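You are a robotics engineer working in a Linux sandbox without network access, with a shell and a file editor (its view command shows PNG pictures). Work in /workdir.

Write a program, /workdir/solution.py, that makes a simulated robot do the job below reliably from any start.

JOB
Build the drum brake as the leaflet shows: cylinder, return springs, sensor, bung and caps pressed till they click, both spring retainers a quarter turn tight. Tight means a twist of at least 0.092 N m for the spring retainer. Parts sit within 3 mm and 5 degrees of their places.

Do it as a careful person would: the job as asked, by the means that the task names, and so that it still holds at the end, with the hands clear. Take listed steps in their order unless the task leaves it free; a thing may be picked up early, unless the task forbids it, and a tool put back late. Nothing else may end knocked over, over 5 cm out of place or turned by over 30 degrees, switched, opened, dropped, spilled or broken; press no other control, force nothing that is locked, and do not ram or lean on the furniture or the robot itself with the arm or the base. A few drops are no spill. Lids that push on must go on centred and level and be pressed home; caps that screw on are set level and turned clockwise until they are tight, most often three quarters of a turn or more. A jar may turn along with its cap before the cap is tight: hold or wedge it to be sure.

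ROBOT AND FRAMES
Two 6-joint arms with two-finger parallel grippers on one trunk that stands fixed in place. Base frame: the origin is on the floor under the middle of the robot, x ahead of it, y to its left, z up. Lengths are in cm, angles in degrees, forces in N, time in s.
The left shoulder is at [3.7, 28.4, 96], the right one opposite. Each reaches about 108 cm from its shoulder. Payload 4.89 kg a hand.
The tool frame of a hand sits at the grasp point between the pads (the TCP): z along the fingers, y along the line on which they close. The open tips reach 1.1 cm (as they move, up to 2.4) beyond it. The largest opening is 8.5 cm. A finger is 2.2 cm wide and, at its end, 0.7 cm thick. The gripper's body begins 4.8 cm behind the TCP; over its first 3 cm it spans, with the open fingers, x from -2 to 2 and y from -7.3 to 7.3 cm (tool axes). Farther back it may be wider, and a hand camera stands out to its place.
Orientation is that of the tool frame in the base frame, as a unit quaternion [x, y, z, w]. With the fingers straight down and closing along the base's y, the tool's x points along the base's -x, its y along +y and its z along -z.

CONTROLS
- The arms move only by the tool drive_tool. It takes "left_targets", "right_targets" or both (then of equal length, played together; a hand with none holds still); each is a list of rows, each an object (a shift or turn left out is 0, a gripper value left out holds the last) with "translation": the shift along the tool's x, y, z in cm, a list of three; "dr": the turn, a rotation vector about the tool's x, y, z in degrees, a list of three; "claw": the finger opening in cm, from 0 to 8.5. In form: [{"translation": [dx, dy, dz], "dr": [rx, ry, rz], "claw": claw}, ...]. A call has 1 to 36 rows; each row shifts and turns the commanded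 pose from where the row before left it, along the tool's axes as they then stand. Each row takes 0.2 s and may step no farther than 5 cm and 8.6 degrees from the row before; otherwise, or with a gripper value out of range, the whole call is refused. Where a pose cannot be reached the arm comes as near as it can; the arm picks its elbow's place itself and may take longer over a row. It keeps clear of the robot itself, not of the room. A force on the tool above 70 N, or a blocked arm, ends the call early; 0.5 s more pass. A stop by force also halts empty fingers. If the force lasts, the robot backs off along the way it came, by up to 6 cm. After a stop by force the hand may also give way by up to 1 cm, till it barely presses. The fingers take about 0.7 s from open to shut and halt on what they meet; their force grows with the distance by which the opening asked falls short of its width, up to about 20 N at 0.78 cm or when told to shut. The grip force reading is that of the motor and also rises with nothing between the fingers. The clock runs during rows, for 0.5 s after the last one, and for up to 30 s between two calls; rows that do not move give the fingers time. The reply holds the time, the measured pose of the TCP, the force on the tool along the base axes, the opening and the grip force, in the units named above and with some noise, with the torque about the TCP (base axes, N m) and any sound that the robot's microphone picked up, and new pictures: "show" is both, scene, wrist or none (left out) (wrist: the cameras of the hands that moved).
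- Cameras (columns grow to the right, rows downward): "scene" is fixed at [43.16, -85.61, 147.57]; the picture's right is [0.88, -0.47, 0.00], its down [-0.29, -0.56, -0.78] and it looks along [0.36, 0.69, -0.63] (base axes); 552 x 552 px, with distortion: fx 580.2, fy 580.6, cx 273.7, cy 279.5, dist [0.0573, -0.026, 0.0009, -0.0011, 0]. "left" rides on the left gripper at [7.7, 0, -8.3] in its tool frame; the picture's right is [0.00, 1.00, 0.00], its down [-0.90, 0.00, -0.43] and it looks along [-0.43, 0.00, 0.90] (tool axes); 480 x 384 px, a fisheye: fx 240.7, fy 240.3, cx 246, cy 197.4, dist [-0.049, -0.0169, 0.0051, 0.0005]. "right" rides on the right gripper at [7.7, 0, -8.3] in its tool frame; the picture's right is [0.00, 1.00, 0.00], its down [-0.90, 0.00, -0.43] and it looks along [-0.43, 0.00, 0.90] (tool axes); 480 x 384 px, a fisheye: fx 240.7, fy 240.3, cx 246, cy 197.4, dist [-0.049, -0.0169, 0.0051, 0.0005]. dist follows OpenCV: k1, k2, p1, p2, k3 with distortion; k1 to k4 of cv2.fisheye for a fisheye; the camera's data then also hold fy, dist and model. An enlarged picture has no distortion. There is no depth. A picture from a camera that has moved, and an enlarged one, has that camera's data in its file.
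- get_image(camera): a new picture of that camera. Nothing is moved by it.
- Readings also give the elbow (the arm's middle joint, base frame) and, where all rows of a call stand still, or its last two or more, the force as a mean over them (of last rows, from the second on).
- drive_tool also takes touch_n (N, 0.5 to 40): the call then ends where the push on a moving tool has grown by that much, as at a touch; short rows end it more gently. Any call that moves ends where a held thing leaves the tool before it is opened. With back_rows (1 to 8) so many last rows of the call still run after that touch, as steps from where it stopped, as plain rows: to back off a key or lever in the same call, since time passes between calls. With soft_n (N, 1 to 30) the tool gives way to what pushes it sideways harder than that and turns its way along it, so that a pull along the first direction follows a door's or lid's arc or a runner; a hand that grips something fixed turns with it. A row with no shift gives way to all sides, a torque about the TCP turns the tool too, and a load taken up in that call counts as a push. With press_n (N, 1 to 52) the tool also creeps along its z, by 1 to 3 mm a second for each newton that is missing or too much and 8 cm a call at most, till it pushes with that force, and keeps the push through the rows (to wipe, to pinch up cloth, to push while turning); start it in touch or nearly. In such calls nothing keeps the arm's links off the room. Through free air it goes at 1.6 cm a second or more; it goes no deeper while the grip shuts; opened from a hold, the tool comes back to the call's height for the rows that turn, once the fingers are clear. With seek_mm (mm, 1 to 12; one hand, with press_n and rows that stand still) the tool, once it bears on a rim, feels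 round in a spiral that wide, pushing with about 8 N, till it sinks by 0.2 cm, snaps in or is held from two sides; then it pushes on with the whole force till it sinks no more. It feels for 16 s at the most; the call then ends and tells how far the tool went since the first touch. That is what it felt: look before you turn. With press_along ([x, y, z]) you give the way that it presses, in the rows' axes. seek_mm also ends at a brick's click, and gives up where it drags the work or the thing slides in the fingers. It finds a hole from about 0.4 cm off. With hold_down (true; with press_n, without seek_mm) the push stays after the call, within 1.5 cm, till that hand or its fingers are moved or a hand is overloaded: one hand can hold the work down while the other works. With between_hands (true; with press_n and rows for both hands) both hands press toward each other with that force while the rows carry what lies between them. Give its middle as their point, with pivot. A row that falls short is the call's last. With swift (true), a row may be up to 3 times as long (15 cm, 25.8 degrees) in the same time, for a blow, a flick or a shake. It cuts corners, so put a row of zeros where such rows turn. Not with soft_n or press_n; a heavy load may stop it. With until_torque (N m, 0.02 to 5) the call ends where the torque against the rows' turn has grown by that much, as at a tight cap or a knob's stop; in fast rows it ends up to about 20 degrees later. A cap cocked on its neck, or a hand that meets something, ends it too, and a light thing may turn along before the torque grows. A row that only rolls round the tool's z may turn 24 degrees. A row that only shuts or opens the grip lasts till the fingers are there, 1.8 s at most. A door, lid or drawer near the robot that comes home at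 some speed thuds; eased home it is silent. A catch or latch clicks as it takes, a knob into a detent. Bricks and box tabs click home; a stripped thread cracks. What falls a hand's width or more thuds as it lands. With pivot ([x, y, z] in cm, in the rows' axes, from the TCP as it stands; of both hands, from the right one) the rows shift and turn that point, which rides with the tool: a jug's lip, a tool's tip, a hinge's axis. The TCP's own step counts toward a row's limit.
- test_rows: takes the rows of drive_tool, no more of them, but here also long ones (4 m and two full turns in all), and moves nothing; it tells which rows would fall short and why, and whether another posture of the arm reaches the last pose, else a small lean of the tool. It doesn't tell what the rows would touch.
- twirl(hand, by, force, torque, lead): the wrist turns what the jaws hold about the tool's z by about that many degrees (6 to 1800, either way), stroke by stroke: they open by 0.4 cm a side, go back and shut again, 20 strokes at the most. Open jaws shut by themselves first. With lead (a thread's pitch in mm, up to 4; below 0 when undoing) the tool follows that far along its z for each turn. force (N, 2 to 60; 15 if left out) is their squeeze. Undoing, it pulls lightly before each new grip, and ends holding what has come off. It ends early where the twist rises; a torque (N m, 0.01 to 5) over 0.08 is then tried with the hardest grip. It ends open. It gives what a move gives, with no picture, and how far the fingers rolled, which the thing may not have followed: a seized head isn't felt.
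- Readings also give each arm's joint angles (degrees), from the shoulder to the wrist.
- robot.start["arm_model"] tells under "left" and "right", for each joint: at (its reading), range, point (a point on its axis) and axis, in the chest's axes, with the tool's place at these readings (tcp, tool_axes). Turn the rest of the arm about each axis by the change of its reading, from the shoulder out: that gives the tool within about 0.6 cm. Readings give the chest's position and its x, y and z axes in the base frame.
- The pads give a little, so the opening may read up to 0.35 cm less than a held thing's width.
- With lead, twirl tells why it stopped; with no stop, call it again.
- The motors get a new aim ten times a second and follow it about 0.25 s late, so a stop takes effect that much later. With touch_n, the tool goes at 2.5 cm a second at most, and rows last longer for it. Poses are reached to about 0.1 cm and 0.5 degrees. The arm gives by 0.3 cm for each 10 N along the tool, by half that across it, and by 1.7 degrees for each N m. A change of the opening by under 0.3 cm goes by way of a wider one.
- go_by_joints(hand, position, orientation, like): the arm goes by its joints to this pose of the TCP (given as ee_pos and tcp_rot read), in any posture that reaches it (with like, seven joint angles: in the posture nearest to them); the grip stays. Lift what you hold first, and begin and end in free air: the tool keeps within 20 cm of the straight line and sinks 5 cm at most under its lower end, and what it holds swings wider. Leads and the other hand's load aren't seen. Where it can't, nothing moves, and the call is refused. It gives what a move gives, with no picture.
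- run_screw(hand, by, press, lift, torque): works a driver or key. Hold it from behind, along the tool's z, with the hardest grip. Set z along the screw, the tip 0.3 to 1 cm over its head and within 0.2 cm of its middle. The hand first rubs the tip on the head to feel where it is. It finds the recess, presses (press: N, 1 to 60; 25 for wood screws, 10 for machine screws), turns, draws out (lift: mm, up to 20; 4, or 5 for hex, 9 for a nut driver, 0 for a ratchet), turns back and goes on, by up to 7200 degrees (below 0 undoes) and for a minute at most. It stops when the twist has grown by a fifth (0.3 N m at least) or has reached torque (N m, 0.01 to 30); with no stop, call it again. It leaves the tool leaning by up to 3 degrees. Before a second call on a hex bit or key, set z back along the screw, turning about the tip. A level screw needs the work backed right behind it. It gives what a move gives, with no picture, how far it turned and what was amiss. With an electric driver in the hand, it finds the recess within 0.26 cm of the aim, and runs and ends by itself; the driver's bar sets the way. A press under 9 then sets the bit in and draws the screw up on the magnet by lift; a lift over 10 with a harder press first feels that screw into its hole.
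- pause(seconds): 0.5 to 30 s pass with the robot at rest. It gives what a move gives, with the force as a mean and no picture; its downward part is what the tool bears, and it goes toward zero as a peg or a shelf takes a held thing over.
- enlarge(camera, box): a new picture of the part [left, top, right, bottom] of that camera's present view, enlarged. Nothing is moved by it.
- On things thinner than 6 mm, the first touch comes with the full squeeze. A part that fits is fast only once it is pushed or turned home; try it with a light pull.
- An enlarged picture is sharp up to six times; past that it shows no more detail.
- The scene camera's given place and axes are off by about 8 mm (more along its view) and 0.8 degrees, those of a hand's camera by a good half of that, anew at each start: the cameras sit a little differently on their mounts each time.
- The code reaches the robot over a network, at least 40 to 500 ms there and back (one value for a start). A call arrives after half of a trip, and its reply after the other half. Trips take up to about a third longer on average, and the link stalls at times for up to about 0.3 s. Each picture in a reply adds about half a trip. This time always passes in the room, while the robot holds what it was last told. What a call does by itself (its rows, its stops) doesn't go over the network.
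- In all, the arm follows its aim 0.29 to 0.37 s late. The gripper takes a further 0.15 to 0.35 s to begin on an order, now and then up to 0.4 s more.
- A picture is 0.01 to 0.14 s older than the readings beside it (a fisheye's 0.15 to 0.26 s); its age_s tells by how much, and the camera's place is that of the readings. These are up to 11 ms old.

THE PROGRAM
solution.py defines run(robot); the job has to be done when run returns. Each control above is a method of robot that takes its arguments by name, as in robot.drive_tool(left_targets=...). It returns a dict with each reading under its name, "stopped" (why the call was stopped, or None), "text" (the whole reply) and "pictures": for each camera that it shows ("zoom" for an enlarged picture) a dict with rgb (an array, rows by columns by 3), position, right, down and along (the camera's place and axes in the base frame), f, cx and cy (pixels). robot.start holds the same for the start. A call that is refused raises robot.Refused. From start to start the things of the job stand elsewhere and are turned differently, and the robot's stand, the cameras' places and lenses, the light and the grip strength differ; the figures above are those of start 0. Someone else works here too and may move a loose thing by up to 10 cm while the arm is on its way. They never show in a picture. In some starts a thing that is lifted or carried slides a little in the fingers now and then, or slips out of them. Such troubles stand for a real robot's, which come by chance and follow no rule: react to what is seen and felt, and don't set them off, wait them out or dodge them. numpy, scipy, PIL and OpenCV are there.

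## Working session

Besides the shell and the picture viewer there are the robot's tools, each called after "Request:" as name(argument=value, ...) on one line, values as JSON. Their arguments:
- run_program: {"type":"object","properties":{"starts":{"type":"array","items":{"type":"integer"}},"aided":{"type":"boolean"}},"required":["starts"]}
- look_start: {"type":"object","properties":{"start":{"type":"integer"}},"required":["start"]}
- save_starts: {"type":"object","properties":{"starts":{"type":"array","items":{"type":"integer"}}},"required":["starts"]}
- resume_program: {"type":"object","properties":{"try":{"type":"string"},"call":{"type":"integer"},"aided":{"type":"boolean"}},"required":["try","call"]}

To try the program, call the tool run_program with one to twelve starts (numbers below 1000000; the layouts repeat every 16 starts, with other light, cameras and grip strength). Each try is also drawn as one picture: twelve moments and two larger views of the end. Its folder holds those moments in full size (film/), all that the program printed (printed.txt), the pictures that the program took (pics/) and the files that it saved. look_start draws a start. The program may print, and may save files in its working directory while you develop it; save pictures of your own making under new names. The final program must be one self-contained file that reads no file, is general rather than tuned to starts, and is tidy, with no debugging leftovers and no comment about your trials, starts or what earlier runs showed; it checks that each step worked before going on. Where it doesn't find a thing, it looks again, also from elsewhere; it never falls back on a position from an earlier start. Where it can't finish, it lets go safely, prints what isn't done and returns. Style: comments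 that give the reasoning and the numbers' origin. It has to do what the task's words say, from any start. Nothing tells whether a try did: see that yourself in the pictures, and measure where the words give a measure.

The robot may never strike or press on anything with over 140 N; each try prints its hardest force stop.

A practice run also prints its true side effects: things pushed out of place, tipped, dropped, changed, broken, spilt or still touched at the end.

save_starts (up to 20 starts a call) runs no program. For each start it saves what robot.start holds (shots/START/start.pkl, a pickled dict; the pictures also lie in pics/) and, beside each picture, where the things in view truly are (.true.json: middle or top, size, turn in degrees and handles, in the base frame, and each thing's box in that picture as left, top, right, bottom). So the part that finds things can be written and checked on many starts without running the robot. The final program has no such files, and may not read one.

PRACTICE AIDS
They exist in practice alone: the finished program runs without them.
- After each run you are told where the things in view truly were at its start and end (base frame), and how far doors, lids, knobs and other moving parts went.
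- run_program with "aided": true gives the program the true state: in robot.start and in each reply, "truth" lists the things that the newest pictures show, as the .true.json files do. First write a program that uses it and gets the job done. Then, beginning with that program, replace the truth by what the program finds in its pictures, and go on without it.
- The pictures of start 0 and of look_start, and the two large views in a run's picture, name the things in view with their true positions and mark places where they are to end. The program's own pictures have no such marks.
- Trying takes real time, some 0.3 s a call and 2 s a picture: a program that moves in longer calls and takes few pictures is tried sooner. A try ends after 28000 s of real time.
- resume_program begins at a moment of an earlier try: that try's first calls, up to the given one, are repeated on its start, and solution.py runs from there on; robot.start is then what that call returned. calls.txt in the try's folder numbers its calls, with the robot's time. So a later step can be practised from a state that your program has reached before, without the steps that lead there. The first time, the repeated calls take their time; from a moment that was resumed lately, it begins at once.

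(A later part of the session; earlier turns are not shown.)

```bash
cd /workdir && cat dv dev/dv.py dev/hook.py dev/t_build.py dev/t_rake.py sm; cat dev/ev_carry.py; diff dev/src_045/k_work.py src/k_work.py
```

```text
#!/bin/bash
cd /workdir/dev; (echo "from dv import *"; cat) > /workdir/dev/_tmp_$$.py; python /workdir/dev/_tmp_$$.py "$@"; rm -f /workdir/dev/_tmp_$$.py
import glob,pickle,json,sys,os,time
for _f in sorted(glob.glob('/workdir/src/*.py')): exec(compile(open(_f).read(),_f,'exec'))
from PIL import Image
from sheet import sheet
np.set_printoptions(precision=3,suppress=True,linewidth=170,legacy='1.25')
CAL=pickle.load(open('/workdir/dev/cal.pkl','rb'))
if 'View' not in globals():
  class View:
    def __init__(s,pic,eye): s.rgb=pic['rgb'];s.eye=eye;s.f=np.array([pic['f'],pic.get('fy',pic['f'])]);s.c=np.array([pic['cx'],pic['cy']])
    def project(s,P):
        c=s.eye.inv(P);return c[...,:2]/c[...,2:]*s.f+s.c
def lv(f,s=0):
    p=pickle.load(open(f if f[0]=='/' else '/workdir/runs/'+f+'.pkl','rb'));m,Q=CAL[s][p['hand']]
    T=Pose(p['tcp'],Rotation.from_quat(p['quat']).as_matrix())
    v=View(p,T@Pose(m,Q.as_matrix()));v.tool=T;v.width=p.get('width',8.5);return v
def grid(v,o,ex,ey,xr,yr,s,step=1,gam=.7):
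    """ex to the right, ey up"""
    xs=np.arange(xr[0],xr[1],1/s);ys=np.arange(yr[1],yr[0],-1/s);u,w=np.meshgrid(xs,ys)
    m=v.project(np.array(o)+u[...,None]*np.array(ex)+w[...,None]*np.array(ey)).astype('f4')
    im=cv2.remap(v.rgb,m,None,cv2.INTER_CUBIC);im=(255*(im/255.)**gam).astype('u1');ov=im.copy()
    for a in np.arange(np.ceil(xr[0]/step)*step,xr[1],step): x=int(round((a-xr[0])*s));cv2.line(ov,(x,0),(x,9999),(0,255,255));cv2.putText(im,f'{a:g}',(x+1,10),0,.35,(255,0,0))
    for a in np.arange(np.ceil(yr[0]/step)*step,yr[1],step): y=int(round((yr[1]-a)*s));cv2.line(ov,(0,y),(9999,y),(0,255,255));cv2.putText(im,f'{a:g}',(0,y-1),0,.35,(255,0,0))
    return cv2.addWeighted(im,.75,ov,.25,0)
def pack(ims,W=1600,out='/workdir/pics/s.png'):
    x=y=h=0;pos=[]
    for im in ims:
        if x+im.shape[1]>W and x: x=0;y+=h+3;h=0
        pos.append((x,y));x+=im.shape[1]+3;h=max(h,im.shape[0])
    C=np.zeros((y+h,max(p[0]+i.shape[1] for p,i in zip(pos,ims)),3),'u1')
    for (x,y),im in zip(pos,ims): C[y:y+im.shape[0],x:x+im.shape[1]]=im
    Image.fromarray(C).save(out)
def sdir(s): return glob.glob(f'/workdir/runs/00[89]_start{s}')[0]
def mosaic0(s,res=8):
    hub=CAL[s]['hub'];xs=np.arange(38,-28,-1/res);ys=np.arange(62,-64,-1/res)
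    G=np.stack(np.meshgrid(xs+hub[0],ys+hub[1],[75.],indexing='ij'),-1)[:,:,0];best=np.full(G.shape[:2],1e9);out=np.zeros(G.shape,'u1')
    for f in sorted(glob.glob(sdir(s)+'/tile*.pkl')):
        v=lv(f,s);m=v.project(G).astype('f4');c=norm((G-v.eye.p)[...,:2])+.001*np.abs(m-240).max(-1);c[np.abs(m-239.5).max(-1)>238]=1e9
        k=c<best;out[k]=cv2.remap(v.rgb,m,None,cv2.INTER_LINEAR)[k];best[k]=c[k]
    return out
def over(v,items,gam=.7,size=None):
    im=(255*(v.rgb/255.)**gam).astype('u1');k=1
    if size: k=size/im.shape[0];im=cv2.resize(im,None,fx=k,fy=k,interpolation=cv2.INTER_AREA if k<1 else cv2.INTER_CUBIC)
    for b,p in items:
        P,T,w=b.visible_edges(p.inv(v.eye.p),2500)
        for q in (v.project(p(P))+.5)*k-.5:
            if 0<=q[0]<im.shape[1]-1 and 0<=q[1]<im.shape[0]-1: im[int(q[1]+.5),int(q[0]+.5)]=(255,0,255)
    return im
import re
def dimfit(text,cases,rounds=4,reach=.12,step=.1,most=500,fixed=False,prior=.15):
    """text: expression with name=value list first; cases: [(pose,[views])]"""
    head,expr=text.split(';',1);names=[t.split('=')[0].strip() for t in head.split(',')];x=np.array([float(t.split('=')[1]) for t in head.split(',')]);x0=x.copy()
    def solids(x): return eval(expr,{**globals(),**dict(zip(names,x))})
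    def pts(x): return np.vstack([s.pose(np.vstack(list(s.edges(step)))[:,0]) for s in solids(x)])
    from scipy.spatial import cKDTree
    poses=[c[0] for c in cases]
    for it in range(rounds):
        B=Body(solids(x),step);P0=pts(x);tree=cKDTree(P0);D=[]
        for i in range(len(x)):
            for e in(1e-4,-1e-4):
                P1=pts(x+e*np.eye(len(x))[i])
                if len(P1)==len(P0): D.append((P1-P0)/e);break
            else: D.append(P0*0);print('no derivative',names[i])
        D=np.array(D);n=len(x);N=np.zeros((n+6*len(cases),)*2);b=np.zeros(len(N));sc=[]
        r=reach*(1 if it<rounds/2 else .6)
        for k,(c,views) in enumerate(cases):
            if not fixed: f=Fit(B,poses[k],views,(.3,.12) if it==0 else (.08,),most=most);poses[k]=f.pose;sc.append(f.score)
            for v in views:
                p=Probes(B,poses[k],v,r,(),most)
                if not len(p.place): continue
                off,w,met=p.match(poses[k],r/3);idx=tree.query(p.place)[1]
                J=np.zeros((len(off),len(N)));J[:,:n]=np.einsum('kij,ij->ik',D[:,idx],p.across@poses[k].R)
                if not fixed: J[:,n+6*k:n+6*k+6]=np.c_[p.across,np.cross(p.start-poses[k](B.centre),p.across)]
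                N+=J.T@(J*w[:,None]);b+=J.T@(off*w)
        N+=np.eye(len(N))*.05;N[:n,:n]+=np.eye(n)*prior;b[:n]+=prior*(x0-x)
        d=np.linalg.solve(N,b);x=x+d[:n]
        for k in range(len(cases)):
            s=d[n+6*k:n+6*k+6];poses[k]=poses[k].turned(from_rotvec(np.degrees(s[3:])),poses[k](B.centre)).shifted(s[:3])
    print(', '.join(f'{a}={v:.3f}' for a,v in zip(names,x)),np.round(sc,2),[p.p for p in poses[:2]])
    return Body(solids(x),step),poses
def truth(s):
    return json.load(open(glob.glob(f'/workdir/shots/{s%16}/pics/*scene*.true.json')[0]))['things']
def lw(f):
    p=pickle.load(open(f,'rb'));v=View(p,Pose(*p['eye']));v.tool=Pose(*p['tool']);v.screens=[(hand_at(round(w,1)).body,Pose(a,b)) for w,a,b in p['hands']];v.name=os.path.basename(f)[:-4];return v
def lws(pat): return [lw(f) for f in sorted(glob.glob('/workdir/runs/'+pat+'.pkl'))]
def tops(s):
    m,B=pickle.load(open('/workdir/dev/cal2.pkl','rb'))[s];vs=lws(f'01[12]_start{s}/*top*')
    for v in vs: v.eye=v.tool@Pose(*m[v.name.endswith('right')])
    return vs,Pose(*B)
TN={'wheel cylinder':'wheel cylinder','brake piston':'piston','silver brake shoe':'silver shoe','blue brake shoe':'blue shoe','adjuster strut':'strut','yellow hold-down spring':'hold-down spring','handbrake lever':'lever','adjuster pawl':'pawl','white pivot cap':'pivot cap'}
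def crop(v,items,c,r,size=200,gam=.7):
    uv=v.project(c);h=r/v.pixel_size(c);k=size/(2*h)
    w=View(dict(f=v.f[0]*k,cx=(v.c[0]-uv[0])*k+size/2,cy=(v.c[1]-uv[1])*k+size/2),v.eye)
    w.rgb=cv2.warpAffine(v.rgb,np.array([[k,0,size/2-uv[0]*k],[0,k,size/2-uv[1]*k]]),(size,size),flags=cv2.INTER_CUBIC)
    return over(w,items,gam)
def label(im,t):
    im=np.ascontiguousarray(im);cv2.putText(im,t,(2,11),0,.4,(255,255,255),3);cv2.putText(im,t,(2,11),0,.4,(200,0,0));return im
def scene(s):
    vs,B=tops(s)
    for h in(vs[:6],vs[6:]):
        c=np.median(np.vstack([chroma(v.rgb[::9,::9]).reshape(-1,2) for v in h]),0)
        for v in h: v.cast=c
    mids=[B([-y*sd,x,BENCH+1.3]) for sd in(1,-1) for x,y in ((-9,13),(19,13),(19,32),(19,51),(-9,51),(-9,32))]
    d=pickle.load(open(f'/workdir/dev/det{s}.pkl','rb'));b=Bench(B,Pose(*d[-1]));b.parts=[Part(KINDS[k],Pose(p,R),sc) for k,p,R,sc in d[:-1]]
    return vs,mids,b
def sub(f,a,b):
    f=glob.glob(f'/workdir/src/{f}*')[0];s=open(f).read();assert s.count(a)==1,(f,a,s.count(a));open(f,'w').write(s.replace(a,b))
class FakeRobot:
    start=pickle.load(open('/workdir/shots/0/start.pkl','rb'))
def arms():
    E=Ears();A=[Arm(FakeRobot,'left',E),Arm(FakeRobot,'right',E)];A[0].other,A[1].other=A[1],A[0];return A
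def lw(f):
    p=pickle.load(open(f,'rb'));v=View(p,Pose(*p['eye']));v.cast=p.get('cast');v.tool=Pose(*p['tool']);v.screens=[(hand_at(round(w,1)).body,Pose(a,b)) for w,a,b in p['hands']];v.name=os.path.basename(f)[:-4];return v
def unplain(t):
    p=Part(KINDS[t[0]],Pose(t[1],t[2]),t[3]);p.seated=t[4];return p
def world(d,name='state0'):
    st=pickle.load(open(f'/workdir/runs/{d}/{name}.pkl','rb'));b=Bench(Pose(*st['brake']),Pose(*st['leaflet']));b.parts=[unplain(t) for t in st['parts']];b.update();return b,st
def sweep(d,st,b):
    vs=(lws(d+'/*sweep*') or lws(d+'/*overview*'))[:12]
    for v in vs: v.cast=st['casts'][v.name.endswith('right')]
    return vs,[b.brake([-y*sd,x,BENCH+1.3]) for sd in(1,-1) for x,y in ((-9,13),(19,13),(19,32),(19,51),(-9,51),(-9,32))]
def rss():
import glob,os,pickle,time,builtins,sys,traceback,json
for _f in sorted(glob.glob('/workdir/src/*.py')): exec(compile(open(_f).read(),_f,'exec'))
cv2.setNumThreads(1)
np.set_printoptions(precision=2,suppress=True,linewidth=190,legacy='1.25')
def print(*a):
    with open('log.txt','a') as f: builtins.print(*[round(float(x),2) if isinstance(x,(float,np.floating)) else x for x in a],file=f)
import re as _re
START=int(_re.search(r'start(\d+)',os.getcwd())[1])
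LIMIT=globals().get('LIMIT',5000);TAG=['v'];_N=[0];_look=Arm.look
def _l(self,points):
    v=_look(self,points);v.name=f'{_N[0]:03d}_{TAG[0]}_{sys._getframe(1).f_code.co_name}_{self.name}';_N[0]+=1
    pickle.dump(dict(rgb=v.rgb,f=v.f[0],cx=v.c[0],cy=v.c[1],cast=v.cast,eye=(v.eye.p,v.eye.R),tool=(self.pose.p,self.pose.R),hands=[(float(a.opening),a.pose.p,a.pose.R) for a in (self,self.other)]),open(v.name+'.pkl','wb'))
    return v
Arm.look=_l
class Counted:
    def __init__(s,r): s.r=r;s.n=0;s.start=r.start;s.Refused=r.Refused;s.last=r.start
    def __getattr__(s,k):
        def f(**a):
            out=getattr(s.r,k)(**a);s.n+=1
            if 'time_s' in out: s.last=out
            if out.get('truth'): s.truth=out['truth']
            h=out.get('heard','');st=out.get('stopped')
            if h or st and 'as was asked' not in st: print('  ##',s.n,out.get('time_s'),h,str(st)[:110],out.get('left_gripper_width'),out.get('right_gripper_width'))
            if out.get('time_s',0)>LIMIT: raise Stop
            return out
        return f
def P2(p): return (p.p,p.R)
def plain(p): return (KINDS.index(p.kind),p.pose.p,p.pose.R,p.score,p.seated)
def unplain(t):
    p=Part(KINDS[t[0]],Pose(t[1],t[2]),t[3]);p.seated=t[4];return p
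def state(eyes): return dict(mounts=[P2(a.mount) for a in eyes.arms],casts=[a.cast for a in eyes.arms],brake=P2(eyes.bench.brake),leaflet=P2(eyes.bench.leaflet),parts=[plain(p) for p in eyes.bench.parts])
TN={'brake piston':'piston','silver brake shoe':'silver shoe','blue brake shoe':'blue shoe','adjuster strut':'strut','yellow hold-down spring':'hold-down spring','handbrake lever':'lever','adjuster pawl':'pawl','white pivot cap':'pivot cap'}
def truth(s): return json.load(open(glob.glob(f'/workdir/shots/{s%16}/pics/*scene*.true.json')[0]))['things']
log=print
_run=run
class Stop(BaseException): pass
def run(robot):
  global ROBOT
  try:
    ROBOT=robot=Counted(robot)
    if RESUME: robot.n=RESUME[1]
    _run(robot)
  except Stop: pass
  except Exception: print(traceback.format_exc())
  import resource;print('== END',robot.n,robot.last['time_s'],'cpu',time.process_time(),'MB',resource.getrusage(0).ru_maxrss//1000)
if RESUME:
    def finit(F,A):
        st=pickle.load(open(f'/workdir/runs/{RESUME[0]}/state{RESUME[1]}.pkl','rb'))
        F.arms=A;F.tight={};F.ears=A[0].ears;F.eyes=e=Eyes.__new__(Eyes);e.arms=A
        for a,m,c in zip(A,st['mounts'],st['casts']): a.mount=Pose(*m);a.cast=c
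        F.bench=e.bench=Bench(Pose(*st['brake']),Pose(*st['leaflet']));e.bench.parts=[unplain(t) for t in st['parts']];e.bench.update();e.swept=[],[]
    Fitter.__init__=finit;Eyes.take_stock=lambda s:None
_fit=Fitter.fit
def fit(F,kind,seat):
    if any(p.seated and p.kind is kind and norm(p.middle-seat(kind.body.centre))<1 for p in F.bench.parts): return
    TAG[0]=kind.name.replace(' ','')[:7]
    pickle.dump(state(F.eyes),open(f'state{ROBOT.n}.pkl','wb'));print('==',kind.name,ROBOT.n,ROBOT.last.get('time_s'),'pic',_N[0])
    if kind.name==STOP: raise Stop
    _fit(F,kind,seat)
Fitter.fit=fit
_att=Fitter.attempt
def att(F,plan,**k):
    try: return _att(F,plan,**k)
    except Trouble as t: print('!! TROUBLE',ROBOT.n,ROBOT.last['time_s'],'pic',_N[0],[f.name for f in traceback.extract_tb(t.__traceback__)[2:]],[a.pose.p for a in F.arms],'truly',truly(plan.kind));raise
Fitter.attempt=att
_follow=Eyes.follow
def follow(self,lead):
    p=_follow(self,lead);print('  follow',_N[0]-2,lead.kind.name[:8],lead.score,'->',p.kind.name[:8],p.score,p.middle,p.pose.z[2]);return p
Eyes.follow=follow
_sw=Eyes.sweep
def sw(self,*a): print('  sweep',_N[0]);return _sw(self,*a)
Eyes.sweep=sw
_init=Arm.__init__
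def init(self,robot,name,ears):
    if RESUME:
        last=robot.start;robot.start=pickle.load(open(f'/workdir/dev/start{START}.pkl','rb'));_init(self,robot,name,ears);robot.start=last
        if 'time_s' not in robot.last: robot.pause(seconds=.5)
        self.read(robot.last)
    else:
        pickle.dump(dict(robot.start),open(f'/workdir/dev/start{START}.pkl','wb'));_init(self,robot,name,ears)
Arm.__init__=init

def truly(kind):
    if not ROBOT.start.get('truth'): return ''
    t=ROBOT.get_image(camera='scene').get('truth');t=t['things'] if isinstance(t,dict) else t
    return [x['centre'] for x in t if TN.get(x['name'],x['name'])==kind.name]
_r0=_run
def _run(robot):
    _r0(robot)
    if robot.start.get('truth'):
        t=robot.get_image(camera='scene').get('truth');t=t['things'] if isinstance(t,dict) else t
        print('   tilts',[(x['name'][-8:],x['tilt']) for x in t if x['tilt'] not in(0,90)])
def rake_test(robot):
    ears=Ears();arms=[Arm(robot,'left',ears),Arm(robot,'right',ears)];arms[0].other,arms[1].other=arms[1],arms[0]
    F=Fitter(arms);F.eyes.take_stock();b=F.bench;rng=np.random.default_rng(START)
    for kind in (HOLD_DOWN,CAP,RETAINER,SENSOR,HOLD_DOWN,CAP,RETAINER,BUNG):
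      try:
        TAG[0]=kind.name.replace(' ','')[:7]
        plan=Plan(kind,b.brake@kind.seats[0],arms,b);F.last=None;F.tried=[]
        part=max(b.loose(kind),key=lambda p:norm(p.middle-b.brake.p));arm=F.pick(part,plan)
        held=Grasps(kind,[arm.hold.inv],[arm.width],[0]);lv=held.leaving[...,0];ok=np.flatnonzero(np.isfinite(lv.min(1)));rest=rng.choice(ok)
        tool=kind.lying(kind.rests[rest])@kind.turns[lv[rest].argmin()]@arm.hold.inv;tool=tool.shifted(max(.16-tip_height(tool,arm.width+SLACK),0)*Z)
        depth=rng.uniform(11,12.8);hand=hand_at(WIDE_OPEN);sp=b.hollows();got=None
        for _ in range(400):
            out=bearing(rng.uniform(55,305));at=b.brake.p+BENCH*Z;T=Pose(at+16*out,turn(Z,rng.uniform(0,360)))@tool
            if not np.isfinite(plan.efforts(stacked([T]),arm.width)[arms.index(arm),0]) or b.relief.gap(T(arm.hold(kind.body.skin)),1)<-.1: continue
            for a,up in itertools.product(arms,(1,-1)):
                R=frame(up*Z,sight_line(heading(-out),33));P=Pose(at+(depth+.4)*out+.3*Z-R@(0,-up*4.95,tip_reach(8.5)),R);P0=P.shifted((18.7-depth)*out)
                path=stacked([P.toward(P0,s) for s in np.linspace(0,1,6)]+[P0.advanced(-7)])
                if np.isfinite(a.strain(path,b.relief)).all() and sp.gaps(path,np.vstack([hand.fingers,hand.rest]),.3).min()>.05: got=a,P,P0
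            if got: break
        if not got: print('no place');F.free_hands();continue
        arm.travel(T.shifted(2*Z),b.skyline);arm.move(T.shifted(-.05*Z),pace=.2,touch_n=3);F.release(arm);arm.park(b.skyline)
        a,P,P0=got;a.travel(P0.advanced(-7),b.skyline,claw=8.5);a.move(P0,P,pace=.4,touch_n=5);a.move(a.pose.advanced(-7),pace=1)
        part.pose=part.pose.shifted(rng.uniform(-4,4,3)*(1,1,0));F.last=part;F.tried=[]
        pickle.dump(state(F.eyes),open(f'state{ROBOT.n}.pkl','wb'))
        print('==',kind.name,'rest',rest,'pushed to',at+depth*out,'r',depth,'az',heading(out),ROBOT.n,'pic',_N[0])
        for i in range(4):
            try:
                p=F.eyes.find(kind,F.last);print('   at r',norm((p.middle-b.brake.p)[:2]));arm=F.pick(p,plan);print('   PICKED');break
            except Trouble as t: print('  !!',t);F.free_hands()
        else: print('   GAVE UP');continue
        F.free_hands();F.eyes.find(kind,F.last)
      except (Trouble,Missing) as t: print('   FAILED',t);F.free_hands()
      if ROBOT.n>650: break
if START in RAKE: _run=rake_test
#!/bin/bash
cd /workdir; for d in runs/$1*; do echo "--- $d"; awk '/^== /{h=$0} !/^  (pre|insp|step|slid|check|follow|twist|steady)|^   |^== [^E]|## [0-9]* [0-9.]* snap (None|.*force on the tool ch)/{ if(h!="" && $0!~/END/){print h;h=""} print}' $d/log.txt | sed 's/stopped in row//; s/; the commanded pose.*//; s/array//g; s/  */ /g' | cut -c1-${2:-200} | tail -n +2; done
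from dv import *
A=arms();F=Fitter.__new__(Fitter);F.arms=A
todo=[(k,s) for k in KINDS for s in k.seats]
tot={}
def haz(b,arm,path):
    P=path(arm.hold(arm.part.body.centre));h=P[:,2]-1-b.level-1.5*(norm((P-b.brake.p)[:,:2])<11)
    return (0.3*np.exp(-(P[:,0]-b.brake.p[0]+22.5)/h)).sum()
for d in sys.argv[1:]:
  states=sorted(int(re.findall(r'state(\d+)',f)[0]) for f in glob.glob(f'/workdir/runs/{d}/state*'))
  for (kind,seat),n in list(zip(todo,states)):
    if not kind.round: continue
    b,st=world(d,f'state{n}');part=min(b.loose(kind),key=lambda p:norm(p.middle-b.brake(seat.p)));F.bench=b
    plan=Plan(kind,b.brake@seat,A,b);b.update(remove=part)
    arm,tool,width,gr=next(c for c in plan.pick_ups(part.pose) if F.access(*c[1:3],part))
    way=F.access(tool,width,part)[1]
    arm.part,arm.hold,arm.width,arm.opening=part,tool.inv@part.pose,width,np.array(width);arm.other.part=None;arm.other.pose=arm.other.home
    step,where=plan.next_step(arm,width)
    out=[]
    for name,rel,sy,bow in (('old',b.skyline,0,0),('low',b.berth(kind),1.5,0),('bow',b.berth(kind),1.5,1)):
        r=(lambda g:arm.route(g,rel)) if bow else (lambda g:arm.curve(g,rel,0))
        arm.pose=tool.shifted(.25*Z-2.5*way)
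        s=Pose(b.brake((-4*arm.side,sy,10)),turn(Z,-arm.side*5*kind.body.radius)@frame(arm.side*X,-Z))
        if name!='old': s=s.shifted((2-arm.headroom(s,rel))*Z)
        s=arm.within_reach(s);p1=r(s);arm.pose=s
        g=where.shifted(2*Z) if step=='set down' else where.shifted((kind.depth+.35)*plan.seat.z+3*Z) if step=='seat' else where[0]
        p2=r(g);H=haz(b,arm,p1)+haz(b,arm,p2);tot[name]=tot.get(name,0)+H
        out.append(f'{name} {H:.2f} n{len(p1.p)}+{len(p2.p)} z{p1.p[0,2]:.0f}/{p1.p[:,2].max():.1f}/{s.p[2]:.1f}/{p2.p[:,2].max():.1f}')
    print(kind.name[:7].ljust(7),step[:4],*out,sep=' | ')
print(tot)
173a174,183
>     def rake(self, part, arm, tool, stroke):
>         """Push a part along the bench with one finger."""
>         arm.travel(tool.advanced(-RUN_UP), self.bench.skyline, claw=WIDE_OPEN)
>         if not arm.move(tool, pace=0.5, touch_n=5)['stopped']:
>             arm.move(tool.shifted(stroke), pace=0.3, touch_n=5)
>             part.pose = part.pose.shifted(arm.pose.p - tool.p)
>             self.bench.missed.clear()
>         log('  rake', arm.name, tool.z, stroke, arm.pose.p - tool.p, arm.force)  # DEBUG
>         arm.move(arm.pose.advanced(-RUN_UP), pace=0.8)
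> 
180,183c190,195
<         arm, tool, width, gripped = first(
<             (choice for choice in plan.pick_ups(part.pose)
<              if all(np.greater(choice[1].gap(old), (0.6, 20)).any() for old in self.tried) and self.access(*choice[1:3], part)),
<             'no hand can get at it')
---
>         for arm, tool, width, gripped in plan.pick_ups(part.pose):
>             if all(np.greater(tool.gap(old), (0.6, 20)).any() for old in self.tried) and self.access(tool, width, part):
>                 break
>         else:
>             self.rake(part, *first(plan.rakings(part), 'no hand can get at it'))
>             raise Trouble('it had to be pushed into the open')
210c222
<         skyline, other, part = self.bench.skyline, arm.other, arm.part
---
>         skyline, berth, other, part = self.bench.skyline, self.bench.berth(arm.part.kind), arm.other, arm.part
216,217c228,230
<         station = Pose(self.bench.brake((-4 * arm.side, 0, 10)), turn(Z, -aslant) @ frame(arm.side * X, -Z))
<         arm.travel(arm.within_reach(station.shifted(max(2 - arm.headroom(station, skyline), 0) * Z)), skyline)
---
>         station = Pose(self.bench.brake((-4 * arm.side, 1.5 * part.kind.round, 10)), turn(Z, -aslant) @ frame(arm.side * X, -Z))
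>         station = arm.within_reach(station)
>         arm.travel(arm.within_reach(station.shifted((2 - arm.headroom(station, berth)) * Z)), berth)
219c232
<         post = post.shifted(max(1.5 - other.headroom(post, skyline), 0) * Z)
---
>         post = post.shifted(max(1.5 - other.headroom(post, berth), 0) * Z)
253c266
<         arm.travel(tool.shifted(2 * Z), self.bench.skyline)
---
>         arm.travel(tool.shifted(2 * Z), self.bench.berth(part.kind))
291c304
<         arm.travel(start.shifted(3 * Z), self.bench.skyline, rest=1)
---
>         arm.travel(start.shifted(3 * Z), self.bench.berth(part.kind), rest=1)
374,375c387,390
<             seen = self.inspect(arm)
<             step, where = plan.next_step(arm, arm.width)
---
>             step, where = plan.next_step(arm, arm.width) if kind.round else (None, None)
>             if step != 'set down':  # for that, it is known well enough how a round part lies in the fingers
>                 seen = self.inspect(arm)
>                 step, where = plan.next_step(arm, arm.width)
```

```bash
cd /workdir && ls runs | tail -30; for s in 129 132; do echo == $s; grep -v "^   " runs/047_start$s/log.txt | head -70; done
```

```text
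044_start103
044_start104
044_start105
044_start106
044_start107
044_start108
045_start109
045_start110
045_start111
045_start112
045_start113
045_start114
045_start115
045_start116
046_start117
046_start118
046_start119
046_start120
046_start121
046_start122
046_start123
046_start124
047_start125
047_start126
047_start127
047_start128
047_start129
047_start130
047_start131
047_start132
== 129
  sweep 15
  follow 27 blue sho 0.62 -> blue sho 0.62 [ 80.83 -27.92  75.93] 1.0
  follow 29 silver s 0.71 -> silver s 0.65 [81.45  4.85 75.98] 1.0
  follow 31 strut 0.7 -> strut 0.76 [80.23 25.73 75.79] 1.0
  follow 33 red retu 0.76 -> red retu 0.74 [70.8  34.4  75.82] 0.89
  follow 35 lever 0.73 -> lever 0.75 [ 79.56 -43.86  75.59] 1.0
  follow 37 green re 0.77 -> green re 0.74 [96.49 17.83 74.95] 1.0
  follow 39 pawl 0.77 -> pawl 0.77 [ 65.87 -47.04  74.69] 1.0
  follow 41 wheel cy 0.54 -> wheel cy 0.72 [100.78  28.73  76.1 ] 1.0
  follow 43 sensor 0.67 -> sensor 0.84 [89.81 33.24 77.01] 1.0
  follow 45 piston 0.68 -> piston 0.73 [63.15 -4.24 75.24] 0.19
  follow 47 piston 0.57 -> piston 0.71 [66.25 12.26 75.28] 0.18
  follow 49 hold-dow 0.74 -> hold-dow 0.82 [ 60.6  -32.58  75.09] 1.0
  follow 51 hold-dow 0.43 -> hold-dow 0.85 [ 65.21 -61.93  75.07] 1.0
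  follow 53 bung 0.7 -> bung 0.8 [ 96.81 -28.98  75.19] 1.0
  follow 55 spring r 0.59 -> spring r 0.24 [95.59 22.19 74.56] -0.36
  follow 57 spring r 0.57 -> spring r 0.7 [ 76.53 -61.89  74.48] 1.0
  follow 59 spring r 0.59 -> spring r 0.21 [95.63 22.17 74.46] -0.34
  follow 61 spring r 0.47 -> spring r 0.01 [97.31 19.52 74.55] -0.14
  follow 63 spring r 0.46 -> pivot ca 0.94 [ 88.87 -45.22  75.58] 1.0
  follow 65 spring r 0.4 -> pivot ca 0.85 [ 76.28 -56.37  74.55] 1.0
  follow 67 spring r 0.39 -> spring r 0.55 [ 86.32 -39.01  74.98] 0.01
== wheel cylinder 149 422.3 pic 69
  pre left [ 0.3   0.15 -0.94] 4.73 0.0 0.75 1.0 0.05 0.14
  insp 0.56 0.48 0.93 [-0.05  0.05 -0.02] [-2.13  0.43  0.38] w 2.69
  step seat
  slid 0.0 0.67 0.69
  ## 169 475.5 snap None 2.69 8.54
  check 0.76 [ 0.02  0.02 -0.04] [ 0.56 -0.02 -0.36]
== piston 176 493.9 pic 75
  pre left [-0.32 -0.09 -0.94] 4.68 0.0 0.91 1.0 0.05 0.43
!! TROUBLE 184 517.5 pic 76 ['inspect', 'travel'] [array([80.3 , -5.84, 84.34]), array([ 57.72, -56.14, 103.81])] truly [[66.2, 12.3, 75.2], [80.1, -6.8, 81.7]]
piston: the arms are in each other's way
  follow 76 piston 0.73 -> piston 0.9 [83.24 43.18 75.3 ] 0.19
  pre left [ 0.33  0.02 -0.94] 4.64 0.0 0.89 1.0 0.02 0.02
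!! TROUBLE 202 572.7 pic 79 ['inspect', 'travel'] [array([80.09, -5.83, 84.4 ]), array([ 57.72, -56.14, 103.81])] truly [[66.2, 12.3, 75.2], [79.8, -7.3, 82.0]]
piston: the arms are in each other's way
  follow 79 piston 0.9 -> piston 0.87 [83.96 42.94 75.31] 0.18
  pre left [ 0.33  0.04 -0.94] 4.63 0.0 0.86 1.0 0.04 0.07
!! TROUBLE 220 627.9 pic 82 ['inspect', 'travel'] [array([80.3 , -5.84, 83.98]), array([ 57.72, -56.14, 103.81])] truly [[66.2, 12.3, 75.2], [80.1, -7.1, 81.8]]
piston: the arms are in each other's way
  follow 82 piston 0.87 -> piston 0.88 [83.64 43.12 75.3 ] 0.19
  pre left [ 0.33 -0.18 -0.92] 4.66 0.0 0.91 1.0 0.01 0.29
!! TROUBLE 238 683.0 pic 85 ['inspect', 'travel'] [array([80.07, -5.79, 84.43]), array([ 57.72, -56.14, 103.8 ])] truly [[66.2, 12.3, 75.2], [79.9, -6.6, 81.6]]
piston: the arms are in each other's way
  follow 85 piston 0.88 -> piston 0.91 [83.26 43.18 75.31] 0.19
  pre left [ 0.33 -0.24 -0.91] 4.59 0.0 0.89 1.0 0.0 0.11
!! TROUBLE 256 738.3 pic 88 ['inspect', 'travel'] [array([80.43, -5.91, 84.55]), array([ 57.72, -56.14, 103.81])] truly [[66.2, 12.3, 75.2], [80.1, -7.7, 81.9]]
piston: the arms are in each other's way
  follow 88 piston 0.91 -> piston 0.89 [84.1  43.13 75.28] 0.18
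  pre left [ 0.34  0.23 -0.91] 4.68 0.0 0.89 1.0 0.02 0.04
!! TROUBLE 274 792.9 pic 91 ['inspect', 'travel'] [array([80.5 , -5.87, 84.27]), array([ 57.73, -56.14, 103.8 ])] truly [[66.2, 12.3, 75.2], [80.4, -6.7, 81.5]]
piston: the arms are in each other's way
  follow 91 piston 0.89 -> piston 0.85 [83.15 43.3  75.3 ] 0.18
  pre left [ 0.33  0.19 -0.92] 4.56 0.0 0.89 1.0 0.0 0.25
!! TROUBLE 292 848.2 pic 94 ['inspect', 'travel'] [array([80.52, -5.89, 84.43]), array([ 57.73, -56.13, 103.8 ])] truly [[66.2, 12.3, 75.2], [80.3, -6.7, 81.7]]
piston: the arms are in each other's way
  follow 94 piston 0.85 -> piston 0.9 [83.29 43.   75.3 ] 0.19
  pre left [ 0.33 -0.07 -0.94] 4.62 0.0 0.9 1.0 0.06 0.02
!! TROUBLE 310 903.4 pic 97 ['inspect', 'travel'] [array([80.31, -5.82, 84.22]), array([ 57.72, -56.14, 103.81])] truly [[66.2, 12.3, 75.2], [80.3, -5.8, 81.6]]
piston: the arms are in each other's way
  follow 97 piston 0.9 -> piston 0.85 [82.43 43.05 75.33] 0.19
  pre left [ 0.33  0.03 -0.94] 4.54 0.0 0.88 1.0 0.04 0.02
!! TROUBLE 328 959.2 pic 100 ['inspect', 'travel'] [array([80.56, -5.94, 84.28]), array([ 57.72, -56.13, 103.8 ])] truly [[66.2, 12.3, 75.2], [80.3, -7.2, 81.9]]
piston: the arms are in each other's way
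  follow 100 piston 0.85 -> piston 0.85 [83.42 43.06 75.27] 0.19
  pre left [ 0.35 -0.41 -0.85] 3.97 0.0 0.9 1.0 0.04 0.43
!! TROUBLE 346 1015.3 pic 103 ['inspect', 'travel'] [array([80.2 , -5.9 , 84.53]), array([ 57.72, -56.14, 103.8 ])] truly [[66.2, 12.3, 75.2], [80.2, -6.0, 81.8]]
piston: the arms are in each other's way
Stopped: the piston could not be fitted. Not fitted: piston, piston, bung, sensor, blue shoe, silver shoe, strut, red return spring, green return spring, hold-down spring, hold-down spring, spring retainer, spring retainer, pawl, lever, pivot cap, pivot cap.
== 132
  sweep 15
  follow 27 blue sho 0.61 -> blue sho 0.59 [ 75.71 -27.27  75.92] 1.0
  follow 29 silver s 0.72 -> silver s 0.76 [64.39 -6.82 75.93] 1.0
  follow 31 strut 0.66 -> strut 0.71 [80.06 15.61 75.25] 1.0
  follow 33 red retu 0.75 -> red retu 0.64 [86.68 33.67 76.06] 0.67
  follow 35 lever 0.88 -> lever 0.69 [ 96.66 -63.44  74.61] 1.0
  follow 37 green re 0.69 -> green re 0.66 [100.29  14.27  74.9 ] 1.0
  follow 39 pawl 0.83 -> pawl 0.73 [ 66.18 -59.56  74.33] 0.98
  follow 41 wheel cy 0.37 -> wheel cy 0.7 [97.51 23.66 76.06] 1.0
  follow 43 sensor 0.56 -> sensor 0.85 [63.71 38.38 76.01] 1.0
  follow 45 piston 0.48 -> piston 0.85 [61.95 24.23 75.21] 0.18
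  follow 47 piston 0.44 -> piston 0.82 [73.92 38.04 75.24] 0.18
  follow 49 hold-dow 0.73 -> hold-dow 0.82 [ 61.93 -31.23  75.09] 1.0
  follow 51 hold-dow 0.7 -> hold-dow 0.8 [ 90.85 -35.61  75.08] 1.0
  follow 53 bung 0.62 -> bung 0.84 [ 71.71 -45.5   76.19] 1.0
  follow 55 spring r 0.62 -> spring r 0.72 [ 66.38 -36.14  74.47] 1.0
  follow 57 spring r 0.58 -> spring r 0.78 [ 78.57 -59.89  74.45] 1.0
  follow 59 pivot ca 0.81 -> pivot ca 0.85 [ 97.44 -29.32  74.57] 1.0
  follow 61 pivot ca 0.73 -> pivot ca 0.91 [ 79.64 -51.25  75.56] 1.0
== wheel cylinder 136 339.9 pic 63
  pre left [ 0.31  0.13 -0.94] 4.68 0.0 0.78 1.0 0.08 0.12
  insp 0.64 0.63 0.92 [-0.02  0.02 -0.02] [-1.45  0.01  0.27] w 2.67
  step seat
  slid 0.0 0.65 0.68
  ## 153 382.5 snap None 2.67 8.48
  check 0.76 [-0.02  0.02 -0.05] [ 0.18 -0.17 -0.22]
== piston 160 399.1 pic 69
  pre left [ 0.3  -0.16 -0.94] 4.69 0.0 0.8 1.0 0.03 0.04
!! TROUBLE 169 424.8 pic 70 ['inspect', 'travel'] [array([80.21, -5.95, 84.22]), array([ 57.97, -55.89, 104.05])] truly [[80.0, -7.3, 81.9], [73.9, 38.0, 75.2]]
piston: the arms are in each other's way
  follow 70 piston 0.85 -> piston 0.83 [73.45  8.79 75.3 ] 0.18
  pre left [ 0.34 -0.08 -0.94] 4.73 0.0 0.86 1.0 0.03 0.05
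!! TROUBLE 185 461.0 pic 73 ['inspect', 'travel'] [array([80.23, -5.98, 83.98]), array([ 57.97, -55.89, 104.05])] truly [[80.0, -7.4, 81.7], [73.9, 38.0, 75.2]]
piston: the arms are in each other's way
  ## 187 463.7  stopped in row 10 (left hand): the held thing left the tool; the commanded pose is now the measured one 0.0 8.48
piston: it slipped out of the fingers
  follow 73 piston 0.83 -> hold-dow 0.25 [83.96  6.64 74.7 ] 0.15
  follow 77 piston 0.29 -> piston 0.14 [90.14 -8.9  80.89] 0.45
  follow 79 piston 0.27 -> piston 0.73 [78.62  6.29 75.83] -0.8
  pre left [-0.17 -0.36 -0.92] 4.63 0.0 0.86 1.0 0.02 0.56
  step set down
  follow 82 piston 0.73 -> piston 0.83 [76.98  8.95 75.25] 0.18
  pre left [-0.15  0.3  -0.94] 4.55 0.0 0.88 1.0 0.03 0.03
!! TROUBLE 225 549.7 pic 85 ['inspect', 'travel'] [array([80.28, -5.92, 84.18]), array([ 57.98, -55.89, 104.04])] truly [[80.0, -7.3, 81.8], [73.9, 38.0, 75.2]]
piston: the arms are in each other's way
  follow 85 piston 0.83 -> piston 0.87 [73.78  9.03 75.26] 0.18
  pre left [ 0.33 -0.01 -0.94] 4.57 0.0 0.87 1.0 0.03 0.08
!! TROUBLE 241 585.5 pic 88 ['inspect', 'travel'] [array([80.26, -6.07, 84.57]), array([ 57.97, -55.89, 104.04])] truly [[80.2, -6.8, 82.0], [73.9, 38.0, 75.2]]
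piston: the arms are in each other's way
  follow 88 piston 0.87 -> piston 0.84 [73.01  8.99 75.27] 0.18
  pre left [ 0.34 -0.19 -0.92] 4.67 0.0 0.88 1.0 0.04 0.1
!! TROUBLE 257 621.4 pic 91 ['inspect', 'travel'] [array([80.23, -6.06, 84.4 ]), array([ 57.96, -55.89, 104.05])] truly [[80.0, -6.8, 81.6], [73.9, 38.0, 75.2]]
piston: the arms are in each other's way
  follow 91 piston 0.84 -> piston 0.85 [73.4   8.89 75.27] 0.19
  pre left [ 0.33  0.16 -0.93] 4.57 0.0 0.84 1.0 0.01 0.22
!! TROUBLE 273 657.7 pic 94 ['inspect', 'travel'] [array([80.33, -5.89, 84.53]), array([ 57.97, -55.89, 104.04])] truly [[80.2, -6.6, 81.9], [73.9, 38.0, 75.2]]
piston: the arms are in each other's way
  follow 94 piston 0.85 -> piston 0.8 [73.49  9.1  75.24] 0.18
  pre left [ 0.56 -0.2  -0.8 ] 4.68 0.0 0.87 1.0 0.09 0.34
!! TROUBLE 289 696.3 pic 97 ['inspect', 'travel'] [array([80.32, -6.09, 84.62]), array([ 57.96, -55.91, 104.04])] truly [[80.3, -6.2, 82.1], [73.9, 38.0, 75.2]]
piston: the arms are in each other's way
  follow 97 piston 0.8 -> piston 0.85 [72.04  9.79 75.25] 0.18
  pre left [ 0.33 -0.03 -0.94] 4.69 0.0 0.87 1.0 0.04 0.33
!! TROUBLE 305 733.1 pic 100 ['inspect', 'travel'] [array([80.29, -5.92, 84.19]), array([ 57.97, -55.89, 104.04])] truly [[80.1, -7.3, 81.9], [73.9, 38.0, 75.2]]
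piston: the arms are in each other's way
  follow 100 piston 0.85 -> piston 0.87 [73.83  9.14 75.26] 0.18
  pre left [ 0.57 -0.01 -0.82] 4.59 0.0 0.81 0.97 0.09 0.37
!! TROUBLE 321 771.6 pic 103 ['inspect', 'travel'] [array([80.39, -5.93, 87.68]), array([ 57.95, -55.89, 104.05])] truly [[80.4, -5.8, 85.1], [73.9, 38.0, 75.2]]
piston: the arms are in each other's way
Stopped: the piston could not be fitted. Not fitted: piston, piston, bung, sensor, blue shoe, silver shoe, strut, red return spring, green return spring, hold-down spring, hold-down spring, spring retainer, spring retainer, pawl, lever, pivot cap, pivot cap.
```

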